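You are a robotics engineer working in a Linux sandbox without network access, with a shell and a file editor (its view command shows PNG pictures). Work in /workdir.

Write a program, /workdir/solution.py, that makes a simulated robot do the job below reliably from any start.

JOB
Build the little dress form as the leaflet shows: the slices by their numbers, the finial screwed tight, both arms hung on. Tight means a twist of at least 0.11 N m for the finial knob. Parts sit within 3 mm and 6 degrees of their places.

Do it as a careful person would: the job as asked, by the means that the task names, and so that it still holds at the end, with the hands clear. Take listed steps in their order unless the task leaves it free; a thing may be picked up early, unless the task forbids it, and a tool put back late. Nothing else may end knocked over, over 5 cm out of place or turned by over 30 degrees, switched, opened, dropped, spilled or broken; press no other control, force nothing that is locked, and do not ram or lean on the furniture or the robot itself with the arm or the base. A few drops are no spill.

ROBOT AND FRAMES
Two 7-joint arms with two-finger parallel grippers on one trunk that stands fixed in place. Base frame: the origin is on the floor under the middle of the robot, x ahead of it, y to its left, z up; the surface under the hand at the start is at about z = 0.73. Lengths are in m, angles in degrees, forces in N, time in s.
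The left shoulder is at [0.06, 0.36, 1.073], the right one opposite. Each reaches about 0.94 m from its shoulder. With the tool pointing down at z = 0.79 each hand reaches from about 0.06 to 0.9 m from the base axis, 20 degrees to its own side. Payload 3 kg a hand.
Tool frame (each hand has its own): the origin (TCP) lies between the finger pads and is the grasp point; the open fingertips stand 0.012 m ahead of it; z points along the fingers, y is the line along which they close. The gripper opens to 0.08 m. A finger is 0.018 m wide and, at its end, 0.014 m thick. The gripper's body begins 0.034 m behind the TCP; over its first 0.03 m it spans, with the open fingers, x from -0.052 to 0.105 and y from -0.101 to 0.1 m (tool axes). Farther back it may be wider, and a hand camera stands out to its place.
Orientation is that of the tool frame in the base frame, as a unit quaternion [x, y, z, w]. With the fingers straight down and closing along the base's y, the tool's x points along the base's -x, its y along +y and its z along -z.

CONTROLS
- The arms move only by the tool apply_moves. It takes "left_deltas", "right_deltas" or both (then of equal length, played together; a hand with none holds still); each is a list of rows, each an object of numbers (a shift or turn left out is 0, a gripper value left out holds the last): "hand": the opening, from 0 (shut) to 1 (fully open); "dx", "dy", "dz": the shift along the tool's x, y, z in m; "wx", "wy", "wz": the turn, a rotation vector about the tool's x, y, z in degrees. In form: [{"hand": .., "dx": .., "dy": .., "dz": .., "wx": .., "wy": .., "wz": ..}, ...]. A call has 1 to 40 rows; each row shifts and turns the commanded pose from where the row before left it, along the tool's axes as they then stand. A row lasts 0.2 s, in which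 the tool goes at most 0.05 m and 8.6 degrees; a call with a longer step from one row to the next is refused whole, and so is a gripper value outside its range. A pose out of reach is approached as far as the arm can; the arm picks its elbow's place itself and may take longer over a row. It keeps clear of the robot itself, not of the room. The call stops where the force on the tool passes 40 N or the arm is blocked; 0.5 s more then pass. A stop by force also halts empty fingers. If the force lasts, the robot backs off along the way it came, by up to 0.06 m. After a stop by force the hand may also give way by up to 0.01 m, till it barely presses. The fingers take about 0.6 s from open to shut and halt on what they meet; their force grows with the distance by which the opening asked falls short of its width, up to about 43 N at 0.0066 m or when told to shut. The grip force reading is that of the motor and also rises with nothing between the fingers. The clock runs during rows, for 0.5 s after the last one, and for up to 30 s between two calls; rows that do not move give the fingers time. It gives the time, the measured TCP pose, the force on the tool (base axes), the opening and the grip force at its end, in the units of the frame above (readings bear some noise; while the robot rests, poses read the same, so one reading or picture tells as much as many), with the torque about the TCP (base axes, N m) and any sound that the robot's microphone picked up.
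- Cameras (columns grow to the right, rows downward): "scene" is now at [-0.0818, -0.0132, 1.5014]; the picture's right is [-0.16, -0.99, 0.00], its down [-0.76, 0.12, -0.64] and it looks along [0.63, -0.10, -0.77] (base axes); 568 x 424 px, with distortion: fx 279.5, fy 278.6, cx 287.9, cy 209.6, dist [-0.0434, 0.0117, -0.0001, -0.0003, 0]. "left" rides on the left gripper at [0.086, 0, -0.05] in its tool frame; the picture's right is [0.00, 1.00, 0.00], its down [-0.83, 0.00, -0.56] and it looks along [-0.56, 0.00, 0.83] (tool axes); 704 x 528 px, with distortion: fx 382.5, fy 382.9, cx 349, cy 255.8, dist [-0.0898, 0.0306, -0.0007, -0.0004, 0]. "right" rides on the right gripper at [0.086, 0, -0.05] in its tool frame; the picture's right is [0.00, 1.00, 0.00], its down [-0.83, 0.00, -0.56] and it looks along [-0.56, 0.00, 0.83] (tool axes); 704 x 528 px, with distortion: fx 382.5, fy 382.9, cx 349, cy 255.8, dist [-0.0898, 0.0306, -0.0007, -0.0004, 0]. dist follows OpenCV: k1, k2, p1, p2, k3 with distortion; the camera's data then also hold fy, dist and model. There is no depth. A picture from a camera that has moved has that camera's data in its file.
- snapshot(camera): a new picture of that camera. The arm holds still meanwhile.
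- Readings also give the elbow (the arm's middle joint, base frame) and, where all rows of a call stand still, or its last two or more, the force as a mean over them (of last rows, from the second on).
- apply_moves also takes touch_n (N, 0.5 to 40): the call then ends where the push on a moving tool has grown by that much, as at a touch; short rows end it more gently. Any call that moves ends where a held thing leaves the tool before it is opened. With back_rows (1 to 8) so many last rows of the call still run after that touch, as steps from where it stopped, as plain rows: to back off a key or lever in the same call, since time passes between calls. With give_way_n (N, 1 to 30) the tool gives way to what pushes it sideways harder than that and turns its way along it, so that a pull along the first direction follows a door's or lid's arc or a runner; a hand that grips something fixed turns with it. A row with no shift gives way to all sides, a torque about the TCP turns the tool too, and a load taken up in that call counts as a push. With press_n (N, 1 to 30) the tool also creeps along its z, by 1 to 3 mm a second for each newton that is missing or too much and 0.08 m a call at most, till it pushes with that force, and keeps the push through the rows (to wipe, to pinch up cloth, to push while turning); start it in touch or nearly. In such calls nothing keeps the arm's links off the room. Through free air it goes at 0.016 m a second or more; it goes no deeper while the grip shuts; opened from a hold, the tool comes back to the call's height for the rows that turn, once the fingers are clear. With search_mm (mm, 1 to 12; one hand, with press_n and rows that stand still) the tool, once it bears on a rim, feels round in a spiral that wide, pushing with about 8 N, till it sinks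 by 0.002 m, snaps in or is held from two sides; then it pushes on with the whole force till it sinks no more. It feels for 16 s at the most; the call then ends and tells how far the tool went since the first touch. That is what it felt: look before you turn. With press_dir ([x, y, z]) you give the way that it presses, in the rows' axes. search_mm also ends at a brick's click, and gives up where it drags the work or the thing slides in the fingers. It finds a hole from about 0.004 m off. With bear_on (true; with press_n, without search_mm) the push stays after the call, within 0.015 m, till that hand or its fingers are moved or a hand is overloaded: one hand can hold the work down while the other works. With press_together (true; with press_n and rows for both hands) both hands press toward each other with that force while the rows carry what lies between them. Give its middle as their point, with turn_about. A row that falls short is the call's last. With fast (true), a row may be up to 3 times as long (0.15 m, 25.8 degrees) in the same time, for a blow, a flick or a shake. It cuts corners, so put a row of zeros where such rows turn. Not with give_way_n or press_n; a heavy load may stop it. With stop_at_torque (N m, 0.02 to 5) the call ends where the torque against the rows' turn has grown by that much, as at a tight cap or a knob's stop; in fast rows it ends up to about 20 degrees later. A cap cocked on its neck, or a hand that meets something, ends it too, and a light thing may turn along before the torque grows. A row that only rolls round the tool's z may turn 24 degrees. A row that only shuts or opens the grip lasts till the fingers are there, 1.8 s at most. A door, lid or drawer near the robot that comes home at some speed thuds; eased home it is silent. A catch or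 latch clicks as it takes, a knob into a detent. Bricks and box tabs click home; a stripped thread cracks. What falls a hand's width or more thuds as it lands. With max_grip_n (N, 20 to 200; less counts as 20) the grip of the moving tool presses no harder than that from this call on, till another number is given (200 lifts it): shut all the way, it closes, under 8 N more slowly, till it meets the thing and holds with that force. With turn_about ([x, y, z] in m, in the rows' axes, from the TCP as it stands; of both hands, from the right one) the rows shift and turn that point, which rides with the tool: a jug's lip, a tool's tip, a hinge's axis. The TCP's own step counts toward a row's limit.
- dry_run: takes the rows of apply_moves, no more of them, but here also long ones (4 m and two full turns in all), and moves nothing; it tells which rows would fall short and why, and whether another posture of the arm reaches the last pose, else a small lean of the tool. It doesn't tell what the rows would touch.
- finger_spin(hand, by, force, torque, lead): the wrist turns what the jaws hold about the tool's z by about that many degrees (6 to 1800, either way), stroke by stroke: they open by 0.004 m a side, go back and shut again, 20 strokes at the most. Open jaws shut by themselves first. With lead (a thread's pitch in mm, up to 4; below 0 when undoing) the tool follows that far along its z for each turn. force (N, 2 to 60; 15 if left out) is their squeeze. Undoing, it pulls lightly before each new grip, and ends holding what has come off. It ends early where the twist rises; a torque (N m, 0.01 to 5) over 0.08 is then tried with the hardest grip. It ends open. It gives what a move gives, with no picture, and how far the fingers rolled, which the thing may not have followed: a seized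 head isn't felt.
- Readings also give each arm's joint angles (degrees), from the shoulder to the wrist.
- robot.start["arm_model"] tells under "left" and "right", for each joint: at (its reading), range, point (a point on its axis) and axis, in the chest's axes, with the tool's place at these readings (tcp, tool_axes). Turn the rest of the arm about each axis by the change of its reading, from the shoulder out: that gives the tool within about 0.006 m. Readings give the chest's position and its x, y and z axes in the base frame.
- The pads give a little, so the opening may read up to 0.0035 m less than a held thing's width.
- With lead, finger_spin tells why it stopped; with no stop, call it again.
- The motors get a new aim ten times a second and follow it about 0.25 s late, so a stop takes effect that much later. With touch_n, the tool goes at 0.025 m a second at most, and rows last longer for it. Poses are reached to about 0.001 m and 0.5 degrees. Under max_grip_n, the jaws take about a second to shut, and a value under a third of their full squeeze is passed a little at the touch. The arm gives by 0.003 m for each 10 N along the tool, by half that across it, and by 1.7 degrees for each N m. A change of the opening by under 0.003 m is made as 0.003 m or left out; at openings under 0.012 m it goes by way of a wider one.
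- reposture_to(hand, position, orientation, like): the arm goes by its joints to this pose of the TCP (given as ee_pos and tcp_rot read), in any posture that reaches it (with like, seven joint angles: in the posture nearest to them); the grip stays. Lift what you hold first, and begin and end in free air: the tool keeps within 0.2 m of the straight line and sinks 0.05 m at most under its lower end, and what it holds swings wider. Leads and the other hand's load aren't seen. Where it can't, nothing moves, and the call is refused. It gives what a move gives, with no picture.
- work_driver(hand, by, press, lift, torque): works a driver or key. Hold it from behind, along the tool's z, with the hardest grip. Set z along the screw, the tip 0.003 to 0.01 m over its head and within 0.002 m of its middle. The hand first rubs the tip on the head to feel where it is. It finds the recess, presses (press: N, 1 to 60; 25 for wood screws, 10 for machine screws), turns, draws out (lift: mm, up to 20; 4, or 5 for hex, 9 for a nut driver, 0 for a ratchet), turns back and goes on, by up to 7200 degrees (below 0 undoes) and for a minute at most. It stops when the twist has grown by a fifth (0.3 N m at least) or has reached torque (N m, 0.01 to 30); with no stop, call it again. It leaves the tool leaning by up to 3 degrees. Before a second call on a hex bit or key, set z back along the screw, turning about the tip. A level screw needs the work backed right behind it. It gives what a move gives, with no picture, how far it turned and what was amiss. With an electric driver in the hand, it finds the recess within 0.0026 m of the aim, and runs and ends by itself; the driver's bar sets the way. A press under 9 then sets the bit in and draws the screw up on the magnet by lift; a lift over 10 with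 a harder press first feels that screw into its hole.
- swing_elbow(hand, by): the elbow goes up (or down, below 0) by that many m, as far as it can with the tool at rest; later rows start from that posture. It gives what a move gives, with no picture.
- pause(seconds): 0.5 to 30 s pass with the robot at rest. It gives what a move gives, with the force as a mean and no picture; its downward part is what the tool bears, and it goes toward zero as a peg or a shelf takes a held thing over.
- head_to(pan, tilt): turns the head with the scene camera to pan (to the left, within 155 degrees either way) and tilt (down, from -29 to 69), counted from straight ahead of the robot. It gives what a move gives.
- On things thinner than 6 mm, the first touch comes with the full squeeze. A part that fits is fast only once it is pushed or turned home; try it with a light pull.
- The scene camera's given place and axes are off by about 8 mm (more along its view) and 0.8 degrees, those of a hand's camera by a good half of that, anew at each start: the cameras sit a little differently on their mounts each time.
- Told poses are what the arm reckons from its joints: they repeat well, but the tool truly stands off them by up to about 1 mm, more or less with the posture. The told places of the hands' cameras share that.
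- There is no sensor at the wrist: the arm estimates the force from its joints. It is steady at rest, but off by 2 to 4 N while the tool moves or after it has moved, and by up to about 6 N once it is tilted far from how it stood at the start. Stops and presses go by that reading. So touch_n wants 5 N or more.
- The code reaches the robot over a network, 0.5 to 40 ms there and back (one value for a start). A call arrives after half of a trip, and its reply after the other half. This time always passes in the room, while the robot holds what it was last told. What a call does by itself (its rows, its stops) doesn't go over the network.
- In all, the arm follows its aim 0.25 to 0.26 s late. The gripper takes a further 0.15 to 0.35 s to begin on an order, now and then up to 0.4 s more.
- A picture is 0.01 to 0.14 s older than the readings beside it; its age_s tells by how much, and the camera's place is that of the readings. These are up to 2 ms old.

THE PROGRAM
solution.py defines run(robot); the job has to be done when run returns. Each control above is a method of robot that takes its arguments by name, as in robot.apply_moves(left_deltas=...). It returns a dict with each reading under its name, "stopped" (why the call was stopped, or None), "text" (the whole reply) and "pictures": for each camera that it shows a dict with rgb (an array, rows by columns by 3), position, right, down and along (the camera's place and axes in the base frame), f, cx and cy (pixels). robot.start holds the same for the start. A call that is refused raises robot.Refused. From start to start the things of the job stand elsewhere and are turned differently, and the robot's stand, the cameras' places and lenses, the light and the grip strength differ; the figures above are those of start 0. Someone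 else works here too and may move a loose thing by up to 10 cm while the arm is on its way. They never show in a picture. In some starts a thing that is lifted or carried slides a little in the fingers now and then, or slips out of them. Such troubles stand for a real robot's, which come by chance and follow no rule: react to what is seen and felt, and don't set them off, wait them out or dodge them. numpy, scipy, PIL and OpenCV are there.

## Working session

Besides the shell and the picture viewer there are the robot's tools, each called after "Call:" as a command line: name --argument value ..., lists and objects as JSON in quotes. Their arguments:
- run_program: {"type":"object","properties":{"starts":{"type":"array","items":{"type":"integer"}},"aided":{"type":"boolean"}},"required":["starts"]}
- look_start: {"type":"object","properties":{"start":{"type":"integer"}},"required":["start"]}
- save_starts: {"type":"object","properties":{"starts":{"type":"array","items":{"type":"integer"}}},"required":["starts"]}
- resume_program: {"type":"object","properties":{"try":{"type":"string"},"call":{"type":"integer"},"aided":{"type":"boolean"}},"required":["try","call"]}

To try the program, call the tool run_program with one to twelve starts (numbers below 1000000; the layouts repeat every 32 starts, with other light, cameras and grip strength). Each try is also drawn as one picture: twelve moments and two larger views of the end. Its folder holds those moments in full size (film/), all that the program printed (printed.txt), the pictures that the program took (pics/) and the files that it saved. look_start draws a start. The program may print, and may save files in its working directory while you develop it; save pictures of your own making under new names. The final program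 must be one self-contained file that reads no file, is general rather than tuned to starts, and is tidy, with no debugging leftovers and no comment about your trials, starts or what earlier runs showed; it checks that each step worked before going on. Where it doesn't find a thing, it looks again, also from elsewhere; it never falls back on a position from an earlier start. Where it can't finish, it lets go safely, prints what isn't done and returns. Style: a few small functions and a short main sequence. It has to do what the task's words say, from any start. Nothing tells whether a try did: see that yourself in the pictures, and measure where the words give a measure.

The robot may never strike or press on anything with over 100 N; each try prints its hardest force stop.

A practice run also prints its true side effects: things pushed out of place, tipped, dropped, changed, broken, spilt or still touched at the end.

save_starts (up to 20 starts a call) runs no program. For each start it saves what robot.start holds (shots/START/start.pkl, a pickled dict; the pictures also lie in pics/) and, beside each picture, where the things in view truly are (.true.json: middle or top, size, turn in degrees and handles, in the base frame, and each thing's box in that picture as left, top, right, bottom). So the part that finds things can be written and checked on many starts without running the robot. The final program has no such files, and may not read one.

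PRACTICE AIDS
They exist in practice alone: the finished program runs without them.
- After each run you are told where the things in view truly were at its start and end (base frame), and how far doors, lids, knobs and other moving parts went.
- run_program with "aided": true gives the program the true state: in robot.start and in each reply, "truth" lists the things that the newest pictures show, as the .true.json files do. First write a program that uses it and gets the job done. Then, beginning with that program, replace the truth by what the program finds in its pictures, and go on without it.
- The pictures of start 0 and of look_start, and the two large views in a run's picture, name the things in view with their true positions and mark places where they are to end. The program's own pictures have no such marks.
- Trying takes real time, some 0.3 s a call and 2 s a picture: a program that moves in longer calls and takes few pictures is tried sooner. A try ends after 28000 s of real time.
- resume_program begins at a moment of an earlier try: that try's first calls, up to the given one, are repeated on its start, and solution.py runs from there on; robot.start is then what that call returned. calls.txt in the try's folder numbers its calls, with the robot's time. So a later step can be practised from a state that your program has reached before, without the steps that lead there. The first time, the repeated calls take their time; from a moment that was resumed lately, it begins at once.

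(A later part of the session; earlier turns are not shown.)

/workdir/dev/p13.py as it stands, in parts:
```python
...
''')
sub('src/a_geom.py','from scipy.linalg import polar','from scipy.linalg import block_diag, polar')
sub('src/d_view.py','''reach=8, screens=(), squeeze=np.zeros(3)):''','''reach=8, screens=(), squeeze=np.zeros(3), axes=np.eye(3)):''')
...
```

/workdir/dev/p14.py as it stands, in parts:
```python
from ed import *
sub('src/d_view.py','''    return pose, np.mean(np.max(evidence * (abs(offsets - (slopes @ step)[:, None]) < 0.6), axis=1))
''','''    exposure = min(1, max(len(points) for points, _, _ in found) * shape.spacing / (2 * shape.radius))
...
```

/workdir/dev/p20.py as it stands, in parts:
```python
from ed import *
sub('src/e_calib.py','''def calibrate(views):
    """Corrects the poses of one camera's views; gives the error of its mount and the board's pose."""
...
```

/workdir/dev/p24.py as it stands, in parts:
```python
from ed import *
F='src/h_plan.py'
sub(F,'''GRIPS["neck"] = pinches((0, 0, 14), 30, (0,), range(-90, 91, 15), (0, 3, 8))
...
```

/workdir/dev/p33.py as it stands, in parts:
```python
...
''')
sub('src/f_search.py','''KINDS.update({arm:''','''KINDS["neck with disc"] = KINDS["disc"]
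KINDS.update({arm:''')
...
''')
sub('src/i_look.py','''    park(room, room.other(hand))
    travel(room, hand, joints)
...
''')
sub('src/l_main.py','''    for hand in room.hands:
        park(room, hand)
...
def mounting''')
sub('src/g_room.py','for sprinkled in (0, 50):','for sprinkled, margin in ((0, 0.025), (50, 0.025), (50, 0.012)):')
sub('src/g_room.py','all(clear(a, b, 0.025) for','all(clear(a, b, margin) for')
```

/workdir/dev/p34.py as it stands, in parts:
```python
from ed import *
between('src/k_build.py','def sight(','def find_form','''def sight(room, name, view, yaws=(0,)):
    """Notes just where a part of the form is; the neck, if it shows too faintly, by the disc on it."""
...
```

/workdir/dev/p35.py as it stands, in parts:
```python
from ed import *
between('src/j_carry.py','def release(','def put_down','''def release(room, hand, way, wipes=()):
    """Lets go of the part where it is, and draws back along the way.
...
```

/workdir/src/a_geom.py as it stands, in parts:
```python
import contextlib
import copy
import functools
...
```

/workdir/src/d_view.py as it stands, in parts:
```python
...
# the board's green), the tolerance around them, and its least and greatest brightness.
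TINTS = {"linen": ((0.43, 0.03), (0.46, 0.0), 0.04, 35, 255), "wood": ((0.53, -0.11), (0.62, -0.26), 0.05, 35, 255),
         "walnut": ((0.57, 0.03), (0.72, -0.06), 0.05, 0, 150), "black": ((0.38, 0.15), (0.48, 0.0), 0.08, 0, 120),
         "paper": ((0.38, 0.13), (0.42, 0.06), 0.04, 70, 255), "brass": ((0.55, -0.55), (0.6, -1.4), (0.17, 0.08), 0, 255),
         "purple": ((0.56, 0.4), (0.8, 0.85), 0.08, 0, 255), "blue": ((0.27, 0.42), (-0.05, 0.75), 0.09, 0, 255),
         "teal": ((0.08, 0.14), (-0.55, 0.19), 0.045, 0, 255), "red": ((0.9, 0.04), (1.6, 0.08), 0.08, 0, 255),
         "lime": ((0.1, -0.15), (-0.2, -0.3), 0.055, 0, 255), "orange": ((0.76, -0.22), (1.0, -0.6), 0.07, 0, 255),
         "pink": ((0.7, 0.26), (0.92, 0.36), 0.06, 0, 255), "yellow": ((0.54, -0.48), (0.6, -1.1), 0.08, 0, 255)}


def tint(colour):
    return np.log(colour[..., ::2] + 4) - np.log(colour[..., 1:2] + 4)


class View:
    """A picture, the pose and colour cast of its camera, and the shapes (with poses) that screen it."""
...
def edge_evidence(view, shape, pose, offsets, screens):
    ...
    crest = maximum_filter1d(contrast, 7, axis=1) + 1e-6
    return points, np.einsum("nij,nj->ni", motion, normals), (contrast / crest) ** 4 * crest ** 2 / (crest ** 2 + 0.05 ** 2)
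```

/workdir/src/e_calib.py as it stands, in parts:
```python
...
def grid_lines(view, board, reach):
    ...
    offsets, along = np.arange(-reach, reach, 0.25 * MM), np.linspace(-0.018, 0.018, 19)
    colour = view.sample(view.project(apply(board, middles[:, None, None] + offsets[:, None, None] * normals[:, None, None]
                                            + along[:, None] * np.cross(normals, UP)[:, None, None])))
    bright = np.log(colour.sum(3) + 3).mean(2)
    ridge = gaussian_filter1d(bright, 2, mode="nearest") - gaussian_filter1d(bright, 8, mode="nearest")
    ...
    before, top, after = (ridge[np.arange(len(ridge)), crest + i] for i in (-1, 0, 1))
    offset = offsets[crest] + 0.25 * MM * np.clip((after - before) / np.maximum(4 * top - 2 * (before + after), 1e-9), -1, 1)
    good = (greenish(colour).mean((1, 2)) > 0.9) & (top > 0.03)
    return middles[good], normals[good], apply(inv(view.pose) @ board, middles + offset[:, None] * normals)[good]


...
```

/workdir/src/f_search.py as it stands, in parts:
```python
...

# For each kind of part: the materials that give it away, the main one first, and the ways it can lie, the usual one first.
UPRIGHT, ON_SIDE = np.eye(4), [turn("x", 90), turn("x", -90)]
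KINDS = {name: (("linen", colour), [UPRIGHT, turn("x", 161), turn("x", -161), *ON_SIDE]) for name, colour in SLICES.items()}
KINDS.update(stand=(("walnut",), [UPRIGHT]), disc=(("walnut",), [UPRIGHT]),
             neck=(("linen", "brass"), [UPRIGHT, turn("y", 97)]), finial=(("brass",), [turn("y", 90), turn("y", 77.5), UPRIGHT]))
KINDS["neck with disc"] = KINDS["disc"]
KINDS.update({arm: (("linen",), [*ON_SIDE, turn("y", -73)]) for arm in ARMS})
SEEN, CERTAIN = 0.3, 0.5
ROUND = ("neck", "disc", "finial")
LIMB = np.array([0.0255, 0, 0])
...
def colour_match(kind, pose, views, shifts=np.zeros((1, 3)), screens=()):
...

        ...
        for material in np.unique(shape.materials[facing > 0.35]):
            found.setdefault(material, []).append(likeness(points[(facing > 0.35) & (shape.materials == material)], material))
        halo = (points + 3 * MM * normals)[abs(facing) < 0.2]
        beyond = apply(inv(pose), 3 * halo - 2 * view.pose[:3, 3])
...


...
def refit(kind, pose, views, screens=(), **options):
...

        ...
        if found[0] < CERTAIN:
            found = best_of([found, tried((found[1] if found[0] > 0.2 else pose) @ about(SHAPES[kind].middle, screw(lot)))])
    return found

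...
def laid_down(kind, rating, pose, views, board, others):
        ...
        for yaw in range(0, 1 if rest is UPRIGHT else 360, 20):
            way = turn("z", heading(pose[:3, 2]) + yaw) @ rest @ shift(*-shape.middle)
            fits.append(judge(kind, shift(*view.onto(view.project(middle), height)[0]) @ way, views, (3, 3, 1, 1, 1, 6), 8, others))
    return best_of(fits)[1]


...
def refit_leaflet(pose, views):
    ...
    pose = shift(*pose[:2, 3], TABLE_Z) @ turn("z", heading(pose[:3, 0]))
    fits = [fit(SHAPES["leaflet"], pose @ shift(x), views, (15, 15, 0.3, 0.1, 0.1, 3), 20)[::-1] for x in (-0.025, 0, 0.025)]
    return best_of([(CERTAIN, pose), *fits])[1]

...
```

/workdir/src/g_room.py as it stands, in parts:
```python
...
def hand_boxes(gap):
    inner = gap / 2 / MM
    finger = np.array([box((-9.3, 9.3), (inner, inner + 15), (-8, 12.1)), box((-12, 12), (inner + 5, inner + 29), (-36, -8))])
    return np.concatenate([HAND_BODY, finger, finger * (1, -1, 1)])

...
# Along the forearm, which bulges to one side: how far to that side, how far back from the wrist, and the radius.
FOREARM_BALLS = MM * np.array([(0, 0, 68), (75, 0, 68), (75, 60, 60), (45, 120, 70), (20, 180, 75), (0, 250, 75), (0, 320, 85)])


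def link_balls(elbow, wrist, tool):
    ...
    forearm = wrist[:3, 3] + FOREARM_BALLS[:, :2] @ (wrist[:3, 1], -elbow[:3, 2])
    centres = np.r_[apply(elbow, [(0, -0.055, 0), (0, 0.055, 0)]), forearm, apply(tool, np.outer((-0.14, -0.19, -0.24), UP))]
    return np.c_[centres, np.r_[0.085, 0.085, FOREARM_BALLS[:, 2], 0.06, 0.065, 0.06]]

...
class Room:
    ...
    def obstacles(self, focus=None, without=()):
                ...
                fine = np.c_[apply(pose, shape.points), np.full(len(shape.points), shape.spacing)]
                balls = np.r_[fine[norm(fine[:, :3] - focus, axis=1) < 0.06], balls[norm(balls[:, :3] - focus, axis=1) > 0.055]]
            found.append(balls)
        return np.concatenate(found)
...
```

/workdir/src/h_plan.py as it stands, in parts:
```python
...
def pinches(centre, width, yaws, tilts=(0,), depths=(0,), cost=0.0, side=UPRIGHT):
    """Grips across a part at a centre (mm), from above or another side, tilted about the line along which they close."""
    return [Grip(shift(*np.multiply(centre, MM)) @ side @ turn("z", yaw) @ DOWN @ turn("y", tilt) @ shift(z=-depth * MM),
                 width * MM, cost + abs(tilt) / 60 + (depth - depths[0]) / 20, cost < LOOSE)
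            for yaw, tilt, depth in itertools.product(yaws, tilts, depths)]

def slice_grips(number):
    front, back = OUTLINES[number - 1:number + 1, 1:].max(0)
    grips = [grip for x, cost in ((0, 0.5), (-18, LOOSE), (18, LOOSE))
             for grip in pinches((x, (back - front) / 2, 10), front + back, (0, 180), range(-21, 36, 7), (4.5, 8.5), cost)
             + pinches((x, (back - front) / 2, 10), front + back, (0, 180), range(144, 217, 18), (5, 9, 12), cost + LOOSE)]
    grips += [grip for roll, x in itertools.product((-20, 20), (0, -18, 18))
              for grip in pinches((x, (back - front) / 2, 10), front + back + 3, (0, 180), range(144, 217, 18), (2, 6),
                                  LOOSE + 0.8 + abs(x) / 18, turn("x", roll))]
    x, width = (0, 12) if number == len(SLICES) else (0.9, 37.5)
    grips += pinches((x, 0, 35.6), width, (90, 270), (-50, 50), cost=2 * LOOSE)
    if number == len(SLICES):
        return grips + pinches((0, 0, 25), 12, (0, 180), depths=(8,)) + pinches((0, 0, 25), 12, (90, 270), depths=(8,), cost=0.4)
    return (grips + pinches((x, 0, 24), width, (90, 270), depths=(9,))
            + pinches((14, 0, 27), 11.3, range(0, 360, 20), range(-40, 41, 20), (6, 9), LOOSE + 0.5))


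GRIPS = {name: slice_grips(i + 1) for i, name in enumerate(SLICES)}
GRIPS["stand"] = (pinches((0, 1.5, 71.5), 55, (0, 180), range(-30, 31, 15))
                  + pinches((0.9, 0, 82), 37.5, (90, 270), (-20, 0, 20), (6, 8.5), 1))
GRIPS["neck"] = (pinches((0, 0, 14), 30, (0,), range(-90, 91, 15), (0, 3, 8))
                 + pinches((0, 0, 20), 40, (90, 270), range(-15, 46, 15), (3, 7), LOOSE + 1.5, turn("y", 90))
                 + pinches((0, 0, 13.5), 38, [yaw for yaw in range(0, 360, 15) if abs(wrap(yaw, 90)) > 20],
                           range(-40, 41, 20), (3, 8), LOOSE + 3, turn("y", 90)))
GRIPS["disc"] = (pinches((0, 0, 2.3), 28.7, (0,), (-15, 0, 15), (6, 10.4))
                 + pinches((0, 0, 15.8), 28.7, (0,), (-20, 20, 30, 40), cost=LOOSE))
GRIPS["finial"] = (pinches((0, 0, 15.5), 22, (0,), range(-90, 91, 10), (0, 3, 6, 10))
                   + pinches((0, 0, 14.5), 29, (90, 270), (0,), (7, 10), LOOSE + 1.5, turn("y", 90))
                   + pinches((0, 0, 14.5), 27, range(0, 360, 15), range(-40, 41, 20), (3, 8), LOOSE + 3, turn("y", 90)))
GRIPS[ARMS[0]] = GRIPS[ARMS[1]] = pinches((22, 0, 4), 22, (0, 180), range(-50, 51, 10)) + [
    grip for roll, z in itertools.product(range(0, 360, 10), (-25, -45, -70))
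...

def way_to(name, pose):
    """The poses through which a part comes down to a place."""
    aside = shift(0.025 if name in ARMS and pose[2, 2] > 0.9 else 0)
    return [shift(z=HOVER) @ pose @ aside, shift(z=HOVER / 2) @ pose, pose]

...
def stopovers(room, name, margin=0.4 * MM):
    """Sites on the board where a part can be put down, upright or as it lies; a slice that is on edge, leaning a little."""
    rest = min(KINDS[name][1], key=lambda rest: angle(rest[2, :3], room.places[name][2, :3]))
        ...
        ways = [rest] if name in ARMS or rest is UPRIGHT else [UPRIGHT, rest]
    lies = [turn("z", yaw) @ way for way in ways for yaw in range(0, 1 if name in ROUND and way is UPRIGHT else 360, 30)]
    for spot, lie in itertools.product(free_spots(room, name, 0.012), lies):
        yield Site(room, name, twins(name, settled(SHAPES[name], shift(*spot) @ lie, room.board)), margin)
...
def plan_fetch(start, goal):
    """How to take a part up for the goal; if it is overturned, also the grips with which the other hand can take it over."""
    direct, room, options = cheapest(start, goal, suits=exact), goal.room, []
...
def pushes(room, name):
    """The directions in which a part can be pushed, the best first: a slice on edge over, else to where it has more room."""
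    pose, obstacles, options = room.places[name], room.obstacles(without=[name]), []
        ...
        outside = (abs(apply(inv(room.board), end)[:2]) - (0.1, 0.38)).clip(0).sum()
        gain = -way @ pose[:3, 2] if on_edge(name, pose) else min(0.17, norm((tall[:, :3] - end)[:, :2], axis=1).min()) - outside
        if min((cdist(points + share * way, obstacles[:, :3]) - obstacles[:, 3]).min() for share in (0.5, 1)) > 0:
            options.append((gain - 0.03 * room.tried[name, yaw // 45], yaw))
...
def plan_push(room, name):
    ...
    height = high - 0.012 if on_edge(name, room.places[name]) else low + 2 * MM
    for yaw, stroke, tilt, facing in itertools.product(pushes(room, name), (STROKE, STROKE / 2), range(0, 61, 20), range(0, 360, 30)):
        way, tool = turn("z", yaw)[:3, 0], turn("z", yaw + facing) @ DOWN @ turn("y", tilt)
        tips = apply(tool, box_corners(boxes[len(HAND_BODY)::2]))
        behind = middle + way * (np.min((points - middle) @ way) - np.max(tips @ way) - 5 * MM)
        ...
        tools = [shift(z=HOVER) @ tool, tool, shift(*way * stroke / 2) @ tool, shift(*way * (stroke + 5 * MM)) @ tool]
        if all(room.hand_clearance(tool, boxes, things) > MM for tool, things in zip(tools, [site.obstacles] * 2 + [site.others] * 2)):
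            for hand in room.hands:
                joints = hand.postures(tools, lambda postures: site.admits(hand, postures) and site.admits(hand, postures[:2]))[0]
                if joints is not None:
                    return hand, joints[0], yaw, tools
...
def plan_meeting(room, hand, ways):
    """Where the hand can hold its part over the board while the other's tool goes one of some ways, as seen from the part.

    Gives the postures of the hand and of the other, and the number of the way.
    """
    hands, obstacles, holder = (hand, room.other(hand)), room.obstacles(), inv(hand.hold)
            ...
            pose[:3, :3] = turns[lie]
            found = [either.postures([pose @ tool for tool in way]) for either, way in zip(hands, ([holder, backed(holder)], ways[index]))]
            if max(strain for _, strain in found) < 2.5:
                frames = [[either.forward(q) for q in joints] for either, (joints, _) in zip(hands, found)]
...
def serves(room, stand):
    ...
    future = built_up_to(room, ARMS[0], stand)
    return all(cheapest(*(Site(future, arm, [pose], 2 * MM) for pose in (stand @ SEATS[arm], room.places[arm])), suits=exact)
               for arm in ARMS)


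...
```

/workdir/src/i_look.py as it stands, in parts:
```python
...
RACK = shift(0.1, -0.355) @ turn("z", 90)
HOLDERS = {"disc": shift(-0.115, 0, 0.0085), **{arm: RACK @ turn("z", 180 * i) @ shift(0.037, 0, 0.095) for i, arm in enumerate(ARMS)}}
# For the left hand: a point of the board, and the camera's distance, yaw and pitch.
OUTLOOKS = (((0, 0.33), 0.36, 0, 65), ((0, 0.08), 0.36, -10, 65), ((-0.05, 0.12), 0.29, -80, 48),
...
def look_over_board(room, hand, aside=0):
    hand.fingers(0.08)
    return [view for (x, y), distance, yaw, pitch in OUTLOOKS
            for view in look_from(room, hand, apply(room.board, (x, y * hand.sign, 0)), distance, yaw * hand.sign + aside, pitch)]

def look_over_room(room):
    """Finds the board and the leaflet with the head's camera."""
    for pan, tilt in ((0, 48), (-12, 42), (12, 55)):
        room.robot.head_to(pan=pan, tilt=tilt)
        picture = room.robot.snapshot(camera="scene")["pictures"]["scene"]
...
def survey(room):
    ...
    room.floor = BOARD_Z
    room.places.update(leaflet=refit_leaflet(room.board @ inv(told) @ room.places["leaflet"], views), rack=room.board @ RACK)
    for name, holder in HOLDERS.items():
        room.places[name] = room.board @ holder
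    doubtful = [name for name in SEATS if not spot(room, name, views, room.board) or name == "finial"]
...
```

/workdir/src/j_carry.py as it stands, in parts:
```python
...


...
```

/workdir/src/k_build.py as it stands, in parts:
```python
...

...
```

```bash
cd /workdir; rm -rf dev/src_bak; cp -r src dev/src_bak; cat > dev/tidy1.py <<'E'
from ed import *
between('src/d_view.py','TINTS = {','\n\n\ndef tint','''TINTS = {"linen": ((0.43, 0.03), (0.46, 0.0), 0.04, 35, 255),
         "wood": ((0.53, -0.11), (0.62, -0.26), 0.05, 35, 255),
         "walnut": ((0.57, 0.03), (0.72, -0.06), 0.05, 0, 150),
         "black": ((0.38, 0.15), (0.48, 0.0), 0.08, 0, 120),
         "paper": ((0.38, 0.13), (0.42, 0.06), 0.04, 70, 255),
         "brass": ((0.55, -0.55), (0.6, -1.4), (0.17, 0.08), 0, 255),
         "purple": ((0.56, 0.4), (0.8, 0.85), 0.08, 0, 255),
         "blue": ((0.27, 0.42), (-0.05, 0.75), 0.09, 0, 255),
         "teal": ((0.08, 0.14), (-0.55, 0.19), 0.045, 0, 255),
         "red": ((0.9, 0.04), (1.6, 0.08), 0.08, 0, 255),
         "lime": ((0.1, -0.15), (-0.2, -0.3), 0.055, 0, 255),
         "orange": ((0.76, -0.22), (1.0, -0.6), 0.07, 0, 255),
         "pink": ((0.7, 0.26), (0.92, 0.36), 0.06, 0, 255),
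         "yellow": ((0.54, -0.48), (0.6, -1.1), 0.08, 0, 255)}''')
sub('src/d_view.py','''    return points, np.einsum("nij,nj->ni", motion, normals), (contrast / crest) ** 4 * crest ** 2 / (crest ** 2 + 0.05 ** 2)''',
'''    evidence = (contrast / crest) ** 4 * crest ** 2 / (crest ** 2 + 0.05 ** 2)
    return points, np.einsum("nij,nj->ni", motion, normals), evidence''')
sub('src/e_calib.py','''    colour = view.sample(view.project(apply(board, middles[:, None, None] + offsets[:, None, None] * normals[:, None, None]
                                            + along[:, None] * np.cross(normals, UP)[:, None, None])))
''','''    patches = (middles[:, None, None] + offsets[:, None, None] * normals[:, None, None]
               + along[:, None] * np.cross(normals, UP)[:, None, None])
    colour = view.sample(view.project(apply(board, patches)))
''')
sub('src/e_calib.py','''    offset = offsets[crest] + 0.25 * MM * np.clip((after - before) / np.maximum(4 * top - 2 * (before + after), 1e-9), -1, 1)
''','''    curvature = np.maximum(4 * top - 2 * (before + after), 1e-9)
    offset = offsets[crest] + 0.25 * MM * np.clip((after - before) / curvature, -1, 1)
''')
between('src/f_search.py','# For each kind of part','KINDS["neck with disc"]','''UPRIGHT, ON_SIDE = np.eye(4), [turn("x", 90), turn("x", -90)]
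# For each kind of part: the materials that give it away and the ways it can lie, the main ones first.
KINDS = {name: (("linen", colour), [UPRIGHT, turn("x", 161), turn("x", -161), *ON_SIDE])
         for name, colour in SLICES.items()}
KINDS.update(stand=(("walnut",), [UPRIGHT]), disc=(("walnut",), [UPRIGHT]),
             neck=(("linen", "brass"), [UPRIGHT, turn("y", 97)]),
             finial=(("brass",), [turn("y", 90), turn("y", 77.5), UPRIGHT]))
''')
sub('src/f_search.py','''            found.setdefault(material, []).append(likeness(points[(facing > 0.35) & (shape.materials == material)], material))
''','''            patch = points[(facing > 0.35) & (shape.materials == material)]
            found.setdefault(material, []).append(likeness(patch, material))
''')
sub('src/f_search.py','''            found = best_of([found, tried((found[1] if found[0] > 0.2 else pose) @ about(SHAPES[kind].middle, screw(lot)))])
''','''            guess = found[1] if found[0] > 0.2 else pose
            found = best_of([found, tried(guess @ about(SHAPES[kind].middle, screw(lot)))])
''')
sub('src/f_search.py','''            way = turn("z", heading(pose[:3, 2]) + yaw) @ rest @ shift(*-shape.middle)
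            fits.append(judge(kind, shift(*view.onto(view.project(middle), height)[0]) @ way, views, (3, 3, 1, 1, 1, 6), 8, others))
''','''            way = turn("z", heading(pose[:3, 2]) + yaw) @ rest @ shift(*-shape.middle)
            guess = shift(*view.onto(view.project(middle), height)[0]) @ way
            fits.append(judge(kind, guess, views, (3, 3, 1, 1, 1, 6), 8, others))
''')
sub('src/f_search.py','''(15, 15, 0.3, 0.1, 0.1, 3), 20)[::-1] for x in''','''(15, 15, 0.3, 0.1, 0.1, 3), 20)[::-1]
            for x in''')
sub('src/g_room.py','''(-8, 12.1)), box((-12, 12)''','''(-8, 12.1)),
                       box((-12, 12)''')
sub('src/g_room.py','''(45, 120, 70), (20, 180, 75)''','''(45, 120, 70),
                               (20, 180, 75)''')
sub('src/g_room.py','''    centres = np.r_[apply(elbow, [(0, -0.055, 0), (0, 0.055, 0)]), forearm, apply(tool, np.outer((-0.14, -0.19, -0.24), UP))]
''','''    flange = apply(tool, np.outer((-0.14, -0.19, -0.24), UP))
    centres = np.r_[apply(elbow, [(0, -0.055, 0), (0, 0.055, 0)]), forearm, flange]
''')
sub('src/g_room.py','''< 0.06], balls[norm''','''< 0.06],
                              balls[norm''')
sub('src/h_plan.py','''    """Grips across a part at a centre (mm), from above or another side, tilted about the line along which they close."""
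    return [Grip(shift(*np.multiply(centre, MM)) @ side @ turn("z", yaw) @ DOWN @ turn("y", tilt) @ shift(z=-depth * MM),
''','''    """Grips across a part at a centre (mm), from above or another side, tilted about their closing line."""
    origin = shift(*np.multiply(centre, MM)) @ side
    return [Grip(origin @ turn("z", yaw) @ DOWN @ turn("y", tilt) @ shift(z=-depth * MM),
''')
between('src/h_plan.py','def slice_grips','\n\n\nGRIPS = ','''def slice_grips(number):
    """Grips across a slice from above and from below, and on its pegs."""
    front, back = OUTLINES[number - 1:number + 1, 1:].max(0)
    grips, y, width, below = [], (back - front) / 2, front + back, range(144, 217, 18)
    for x, cost in ((0, 0.5), (-18, LOOSE), (18, LOOSE)):
        grips += pinches((x, y, 10), width, (0, 180), range(-21, 36, 7), (4.5, 8.5), cost)
        grips += pinches((x, y, 10), width, (0, 180), below, (5, 9, 12), cost + LOOSE)
    for roll, x in itertools.product((-20, 20), (0, -18, 18)):
        grips += pinches((x, y, 10), width + 3, (0, 180), below, (2, 6), LOOSE + 0.8 + abs(x) / 18, turn("x", roll))
    x, width = (0, 12) if number == len(SLICES) else (0.9, 37.5)
    grips += pinches((x, 0, 35.6), width, (90, 270), (-50, 50), cost=2 * LOOSE)
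    if number == len(SLICES):
        return (grips + pinches((0, 0, 25), 12, (0, 180), depths=(8,))
                + pinches((0, 0, 25), 12, (90, 270), depths=(8,), cost=0.4))
    return (grips + pinches((x, 0, 24), width, (90, 270), depths=(9,))
            + pinches((14, 0, 27), 11.3, range(0, 360, 20), range(-40, 41, 20), (6, 9), LOOSE + 0.5))


def arm_grips():
    """Grips on an arm's cap from above, across its limb, and on its cap from the sides."""
    grips = pinches((22, 0, 4), 22, (0, 180), range(-50, 51, 10))
    for roll, z in itertools.product(range(0, 360, 10), (-25, -45, -70)):
        side = turn("z", roll) @ turn("y", 90)
        grips += pinches((25.5, 0, z), 21.5 + z / 17, (0, 180), range(-20, 41, 20), (4.5, 8, 11), LOOSE, side)
    for side in ON_SIDE:
        grips += pinches((0, 0, -2.5), 27, (0, 180), range(-20, 41, 20), (6, 9), LOOSE + 1, side)
    return grips''')
between('src/h_plan.py','GRIPS[ARMS[0]] = GRIPS[ARMS[1]] =','\n\n\ndef way_to','GRIPS.update(dict.fromkeys(ARMS, arm_grips()))')
sub('src/h_plan.py','''"""Sites on the board where a part can be put down, upright or as it lies; a slice that is on edge, leaning a little."""''','''"""Sites on the board where a part can be put down, upright or as it lies; a slice on edge, leaning a little."""''')
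sub('src/h_plan.py','''for way in ways for yaw in range(0, 1 if''','''for way in ways
            for yaw in range(0, 1 if''')
sub('src/h_plan.py','''"""How to take a part up for the goal; if it is overturned, also the grips with which the other hand can take it over."""''','''"""How to take a part up for the goal; if it is overturned, also the grips for the other hand to take it over."""''')
sub('src/h_plan.py','''"""The directions in which a part can be pushed, the best first: a slice on edge over, else to where it has more room."""''','''"""The directions in which a part can be pushed, the best first: a slice on edge over, else to more room."""''')
sub('src/h_plan.py','''        gain = -way @ pose[:3, 2] if on_edge(name, pose) else min(0.17, norm((tall[:, :3] - end)[:, :2], axis=1).min()) - outside
''','''        berth = min(0.17, norm((tall[:, :3] - end)[:, :2], axis=1).min())
        gain = -way @ pose[:3, 2] if on_edge(name, pose) else berth - outside
''')
sub('src/h_plan.py','''    for yaw, stroke, tilt, facing in itertools.product(pushes(room, name), (STROKE, STROKE / 2), range(0, 61, 20), range(0, 360, 30)):
''','''    for yaw, stroke, tilt, facing in itertools.product(pushes(room, name), (STROKE, STROKE / 2),
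                                                       range(0, 61, 20), range(0, 360, 30)):
''')
sub('src/h_plan.py','''        if all(room.hand_clearance(tool, boxes, things) > MM for tool, things in zip(tools, [site.obstacles] * 2 + [site.others] * 2)):
            for hand in room.hands:
                joints = hand.postures(tools, lambda postures: site.admits(hand, postures) and site.admits(hand, postures[:2]))[0]
''','''        stations = zip(tools, [site.obstacles] * 2 + [site.others] * 2)
        if all(room.hand_clearance(tool, boxes, things) > MM for tool, things in stations):
            for hand in room.hands:
                joints = hand.postures(tools, lambda q: site.admits(hand, q) and site.admits(hand, q[:2]))[0]
''')
sub('src/h_plan.py','''    """Where the hand can hold its part over the board while the other's tool goes one of some ways, as seen from the part.

    Gives the postures of the hand and of the other, and the number of the way.
''','''    """Where the hand can hold its part over the board while the other's tool goes one of some ways.

    The ways are as seen from the part. Gives the postures of the hand and of the other, and the number of the way.
''')
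sub('src/h_plan.py','''            found = [either.postures([pose @ tool for tool in way]) for either, way in zip(''','''            found = [either.postures([pose @ tool for tool in way])
                     for either, way in zip(''')
sub('src/h_plan.py','''    return all(cheapest(*(Site(future, arm, [pose], 2 * MM) for pose in (stand @ SEATS[arm], room.places[arm])), suits=exact)
               for arm in ARMS)
''','''    trips = ([Site(future, arm, [pose], 2 * MM) for pose in (stand @ SEATS[arm], room.places[arm])] for arm in ARMS)
    return all(cheapest(*sites, suits=exact) for sites in trips)
''')
sub('src/i_look.py','''0.0085), **{arm:''','''0.0085),
           **{arm:''')
between('src/i_look.py','    return [view for (x, y), distance, yaw, pitch in OUTLOOKS','\n\n\ndef look_over_room','''    views = []
    for (x, y), distance, yaw, pitch in OUTLOOKS:
        point = apply(room.board, (x, y * hand.sign, 0))
        views += look_from(room, hand, point, distance, yaw * hand.sign + aside, pitch)
    return views''')
sub('src/i_look.py','''    room.places.update(leaflet=refit_leaflet(room.board @ inv(told) @ room.places["leaflet"], views), rack=room.board @ RACK)
    for name, holder in HOLDERS.items():
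''','''    room.places["leaflet"] = refit_leaflet(room.board @ inv(told) @ room.places["leaflet"], views)
    for name, holder in {"rack": RACK, **HOLDERS}.items():
''')
sub('src/i_look.py','''(3, 3, 1, 2, 2, 5), 10, others) for way in lookalikes(name, last))''','''(3, 3, 1, 2, 2, 5), 10, others)
                               for way in lookalikes(name, last))''')
sub('src/i_look.py','''        area = grid_around(placed(board, np.r_[last[:2, 3], board[2, 3]]), within, within) if within else grid_around(board @ shift(0.08), 0.28, 0.6)
''','''        area = (grid_around(placed(board, np.r_[last[:2, 3], board[2, 3]]), within, within) if within
                else grid_around(board @ shift(0.08), 0.28, 0.6))
''')
sub('src/i_look.py','''"""Looks for a part from more and more places: at and under its last place, on top of the form, all over the table."""''','''"""Looks for a part from more and more places: at and under its last place, on the form, all over the table."""''')
sub('src/i_look.py','''        top = room.places[room.mounted[-1]]
        room.places[name] = shift(z=0.02) @ top
        views, board = look_around(room, top[:3, 3])
        if spot(room, name, views, shift(z=SEATS[room.mounted[-1]][2, 3] + SHAPES[room.mounted[-1]].box[1, 2]) @ board, 0.05):
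''','''        top = room.mounted[-1]
        room.places[name] = shift(z=0.02) @ room.places[top]
        views, board = look_around(room, room.places[top][:3, 3])
        if spot(room, name, views, shift(z=SEATS[top][2, 3] + SHAPES[top].box[1, 2]) @ board, 0.05):
''')
sub('src/j_carry.py','''(2, 2, 2, 3, 3, 3), 10)[0] >= SEEN for y in''','''(2, 2, 2, 3, 3, 3), 10)[0] >= SEEN
               for y in''')
sub('src/k_build.py','''spread, 12, others, 0.6) for yaw in yaws)''','''spread, 12, others, 0.6)
                           for yaw in yaws)''')
sub('src/k_build.py','''            now = placed(last @ turn("z", wrap(heading(pose[:3, 0]) - heading(last[:3, 0]), 180)), np.r_[pose[:2, 3], last[2, 3]])
''','''            yaw = wrap(heading(pose[:3, 0]) - heading(last[:3, 0]), 180)
            now = placed(last @ turn("z", yaw), np.r_[pose[:2, 3], last[2, 3]])
''')
sub('src/l_main.py','''        if not spot(room, "stand", look_from(room, hand, top, 0.17, heading(top - hand.shoulder), 55), hand.board, 0.15):
''','''        views = look_from(room, hand, top, 0.17, heading(top - hand.shoulder), 55)
        if not spot(room, "stand", views, hand.board, 0.15):
''')
sub('src/a_geom.py','import contextlib\n','''"""Builds the little dress form: the slices by their numbers, neck and disc, the finial screwed tight, both arms.

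The hands' cameras are set right on the board's grid; parts are found by fitting their shapes to the pictures.
Each part is looked at before it is gripped, in the fingers, over its seat and after it has been let go.
"""
import contextlib
''')
E
cd dev; python3 tidy1.py; ./mk.sh; awk 'length>120 {print FNR": "length": "$0}' ../solution.py
python3 - <<'E'
import glob,numpy as np
def load(p):
    g={}; exec(''.join(open(f).read() for f in sorted(glob.glob(p+'/[a-y]_*.py'))),g); return g
a,b=load('/workdir/dev/src_bak'),load('/workdir/src')
assert a['TINTS']==b['TINTS']
for n in a['GRIPS']:
    assert len(a['GRIPS'][n])==len(b['GRIPS'][n]),n
    assert all(np.allclose(x.pose,y.pose) and x[1:]==y[1:] for x,y in zip(a['GRIPS'][n],b['GRIPS'][n])),n
for n in a['KINDS']: assert a['KINDS'][n][0]==b['KINDS'][n][0] and np.allclose(a['KINDS'][n][1],b['KINDS'][n][1])
print('same')
E
wc -l ../solution.py
```

```text
same
1968 ../solution.py
```

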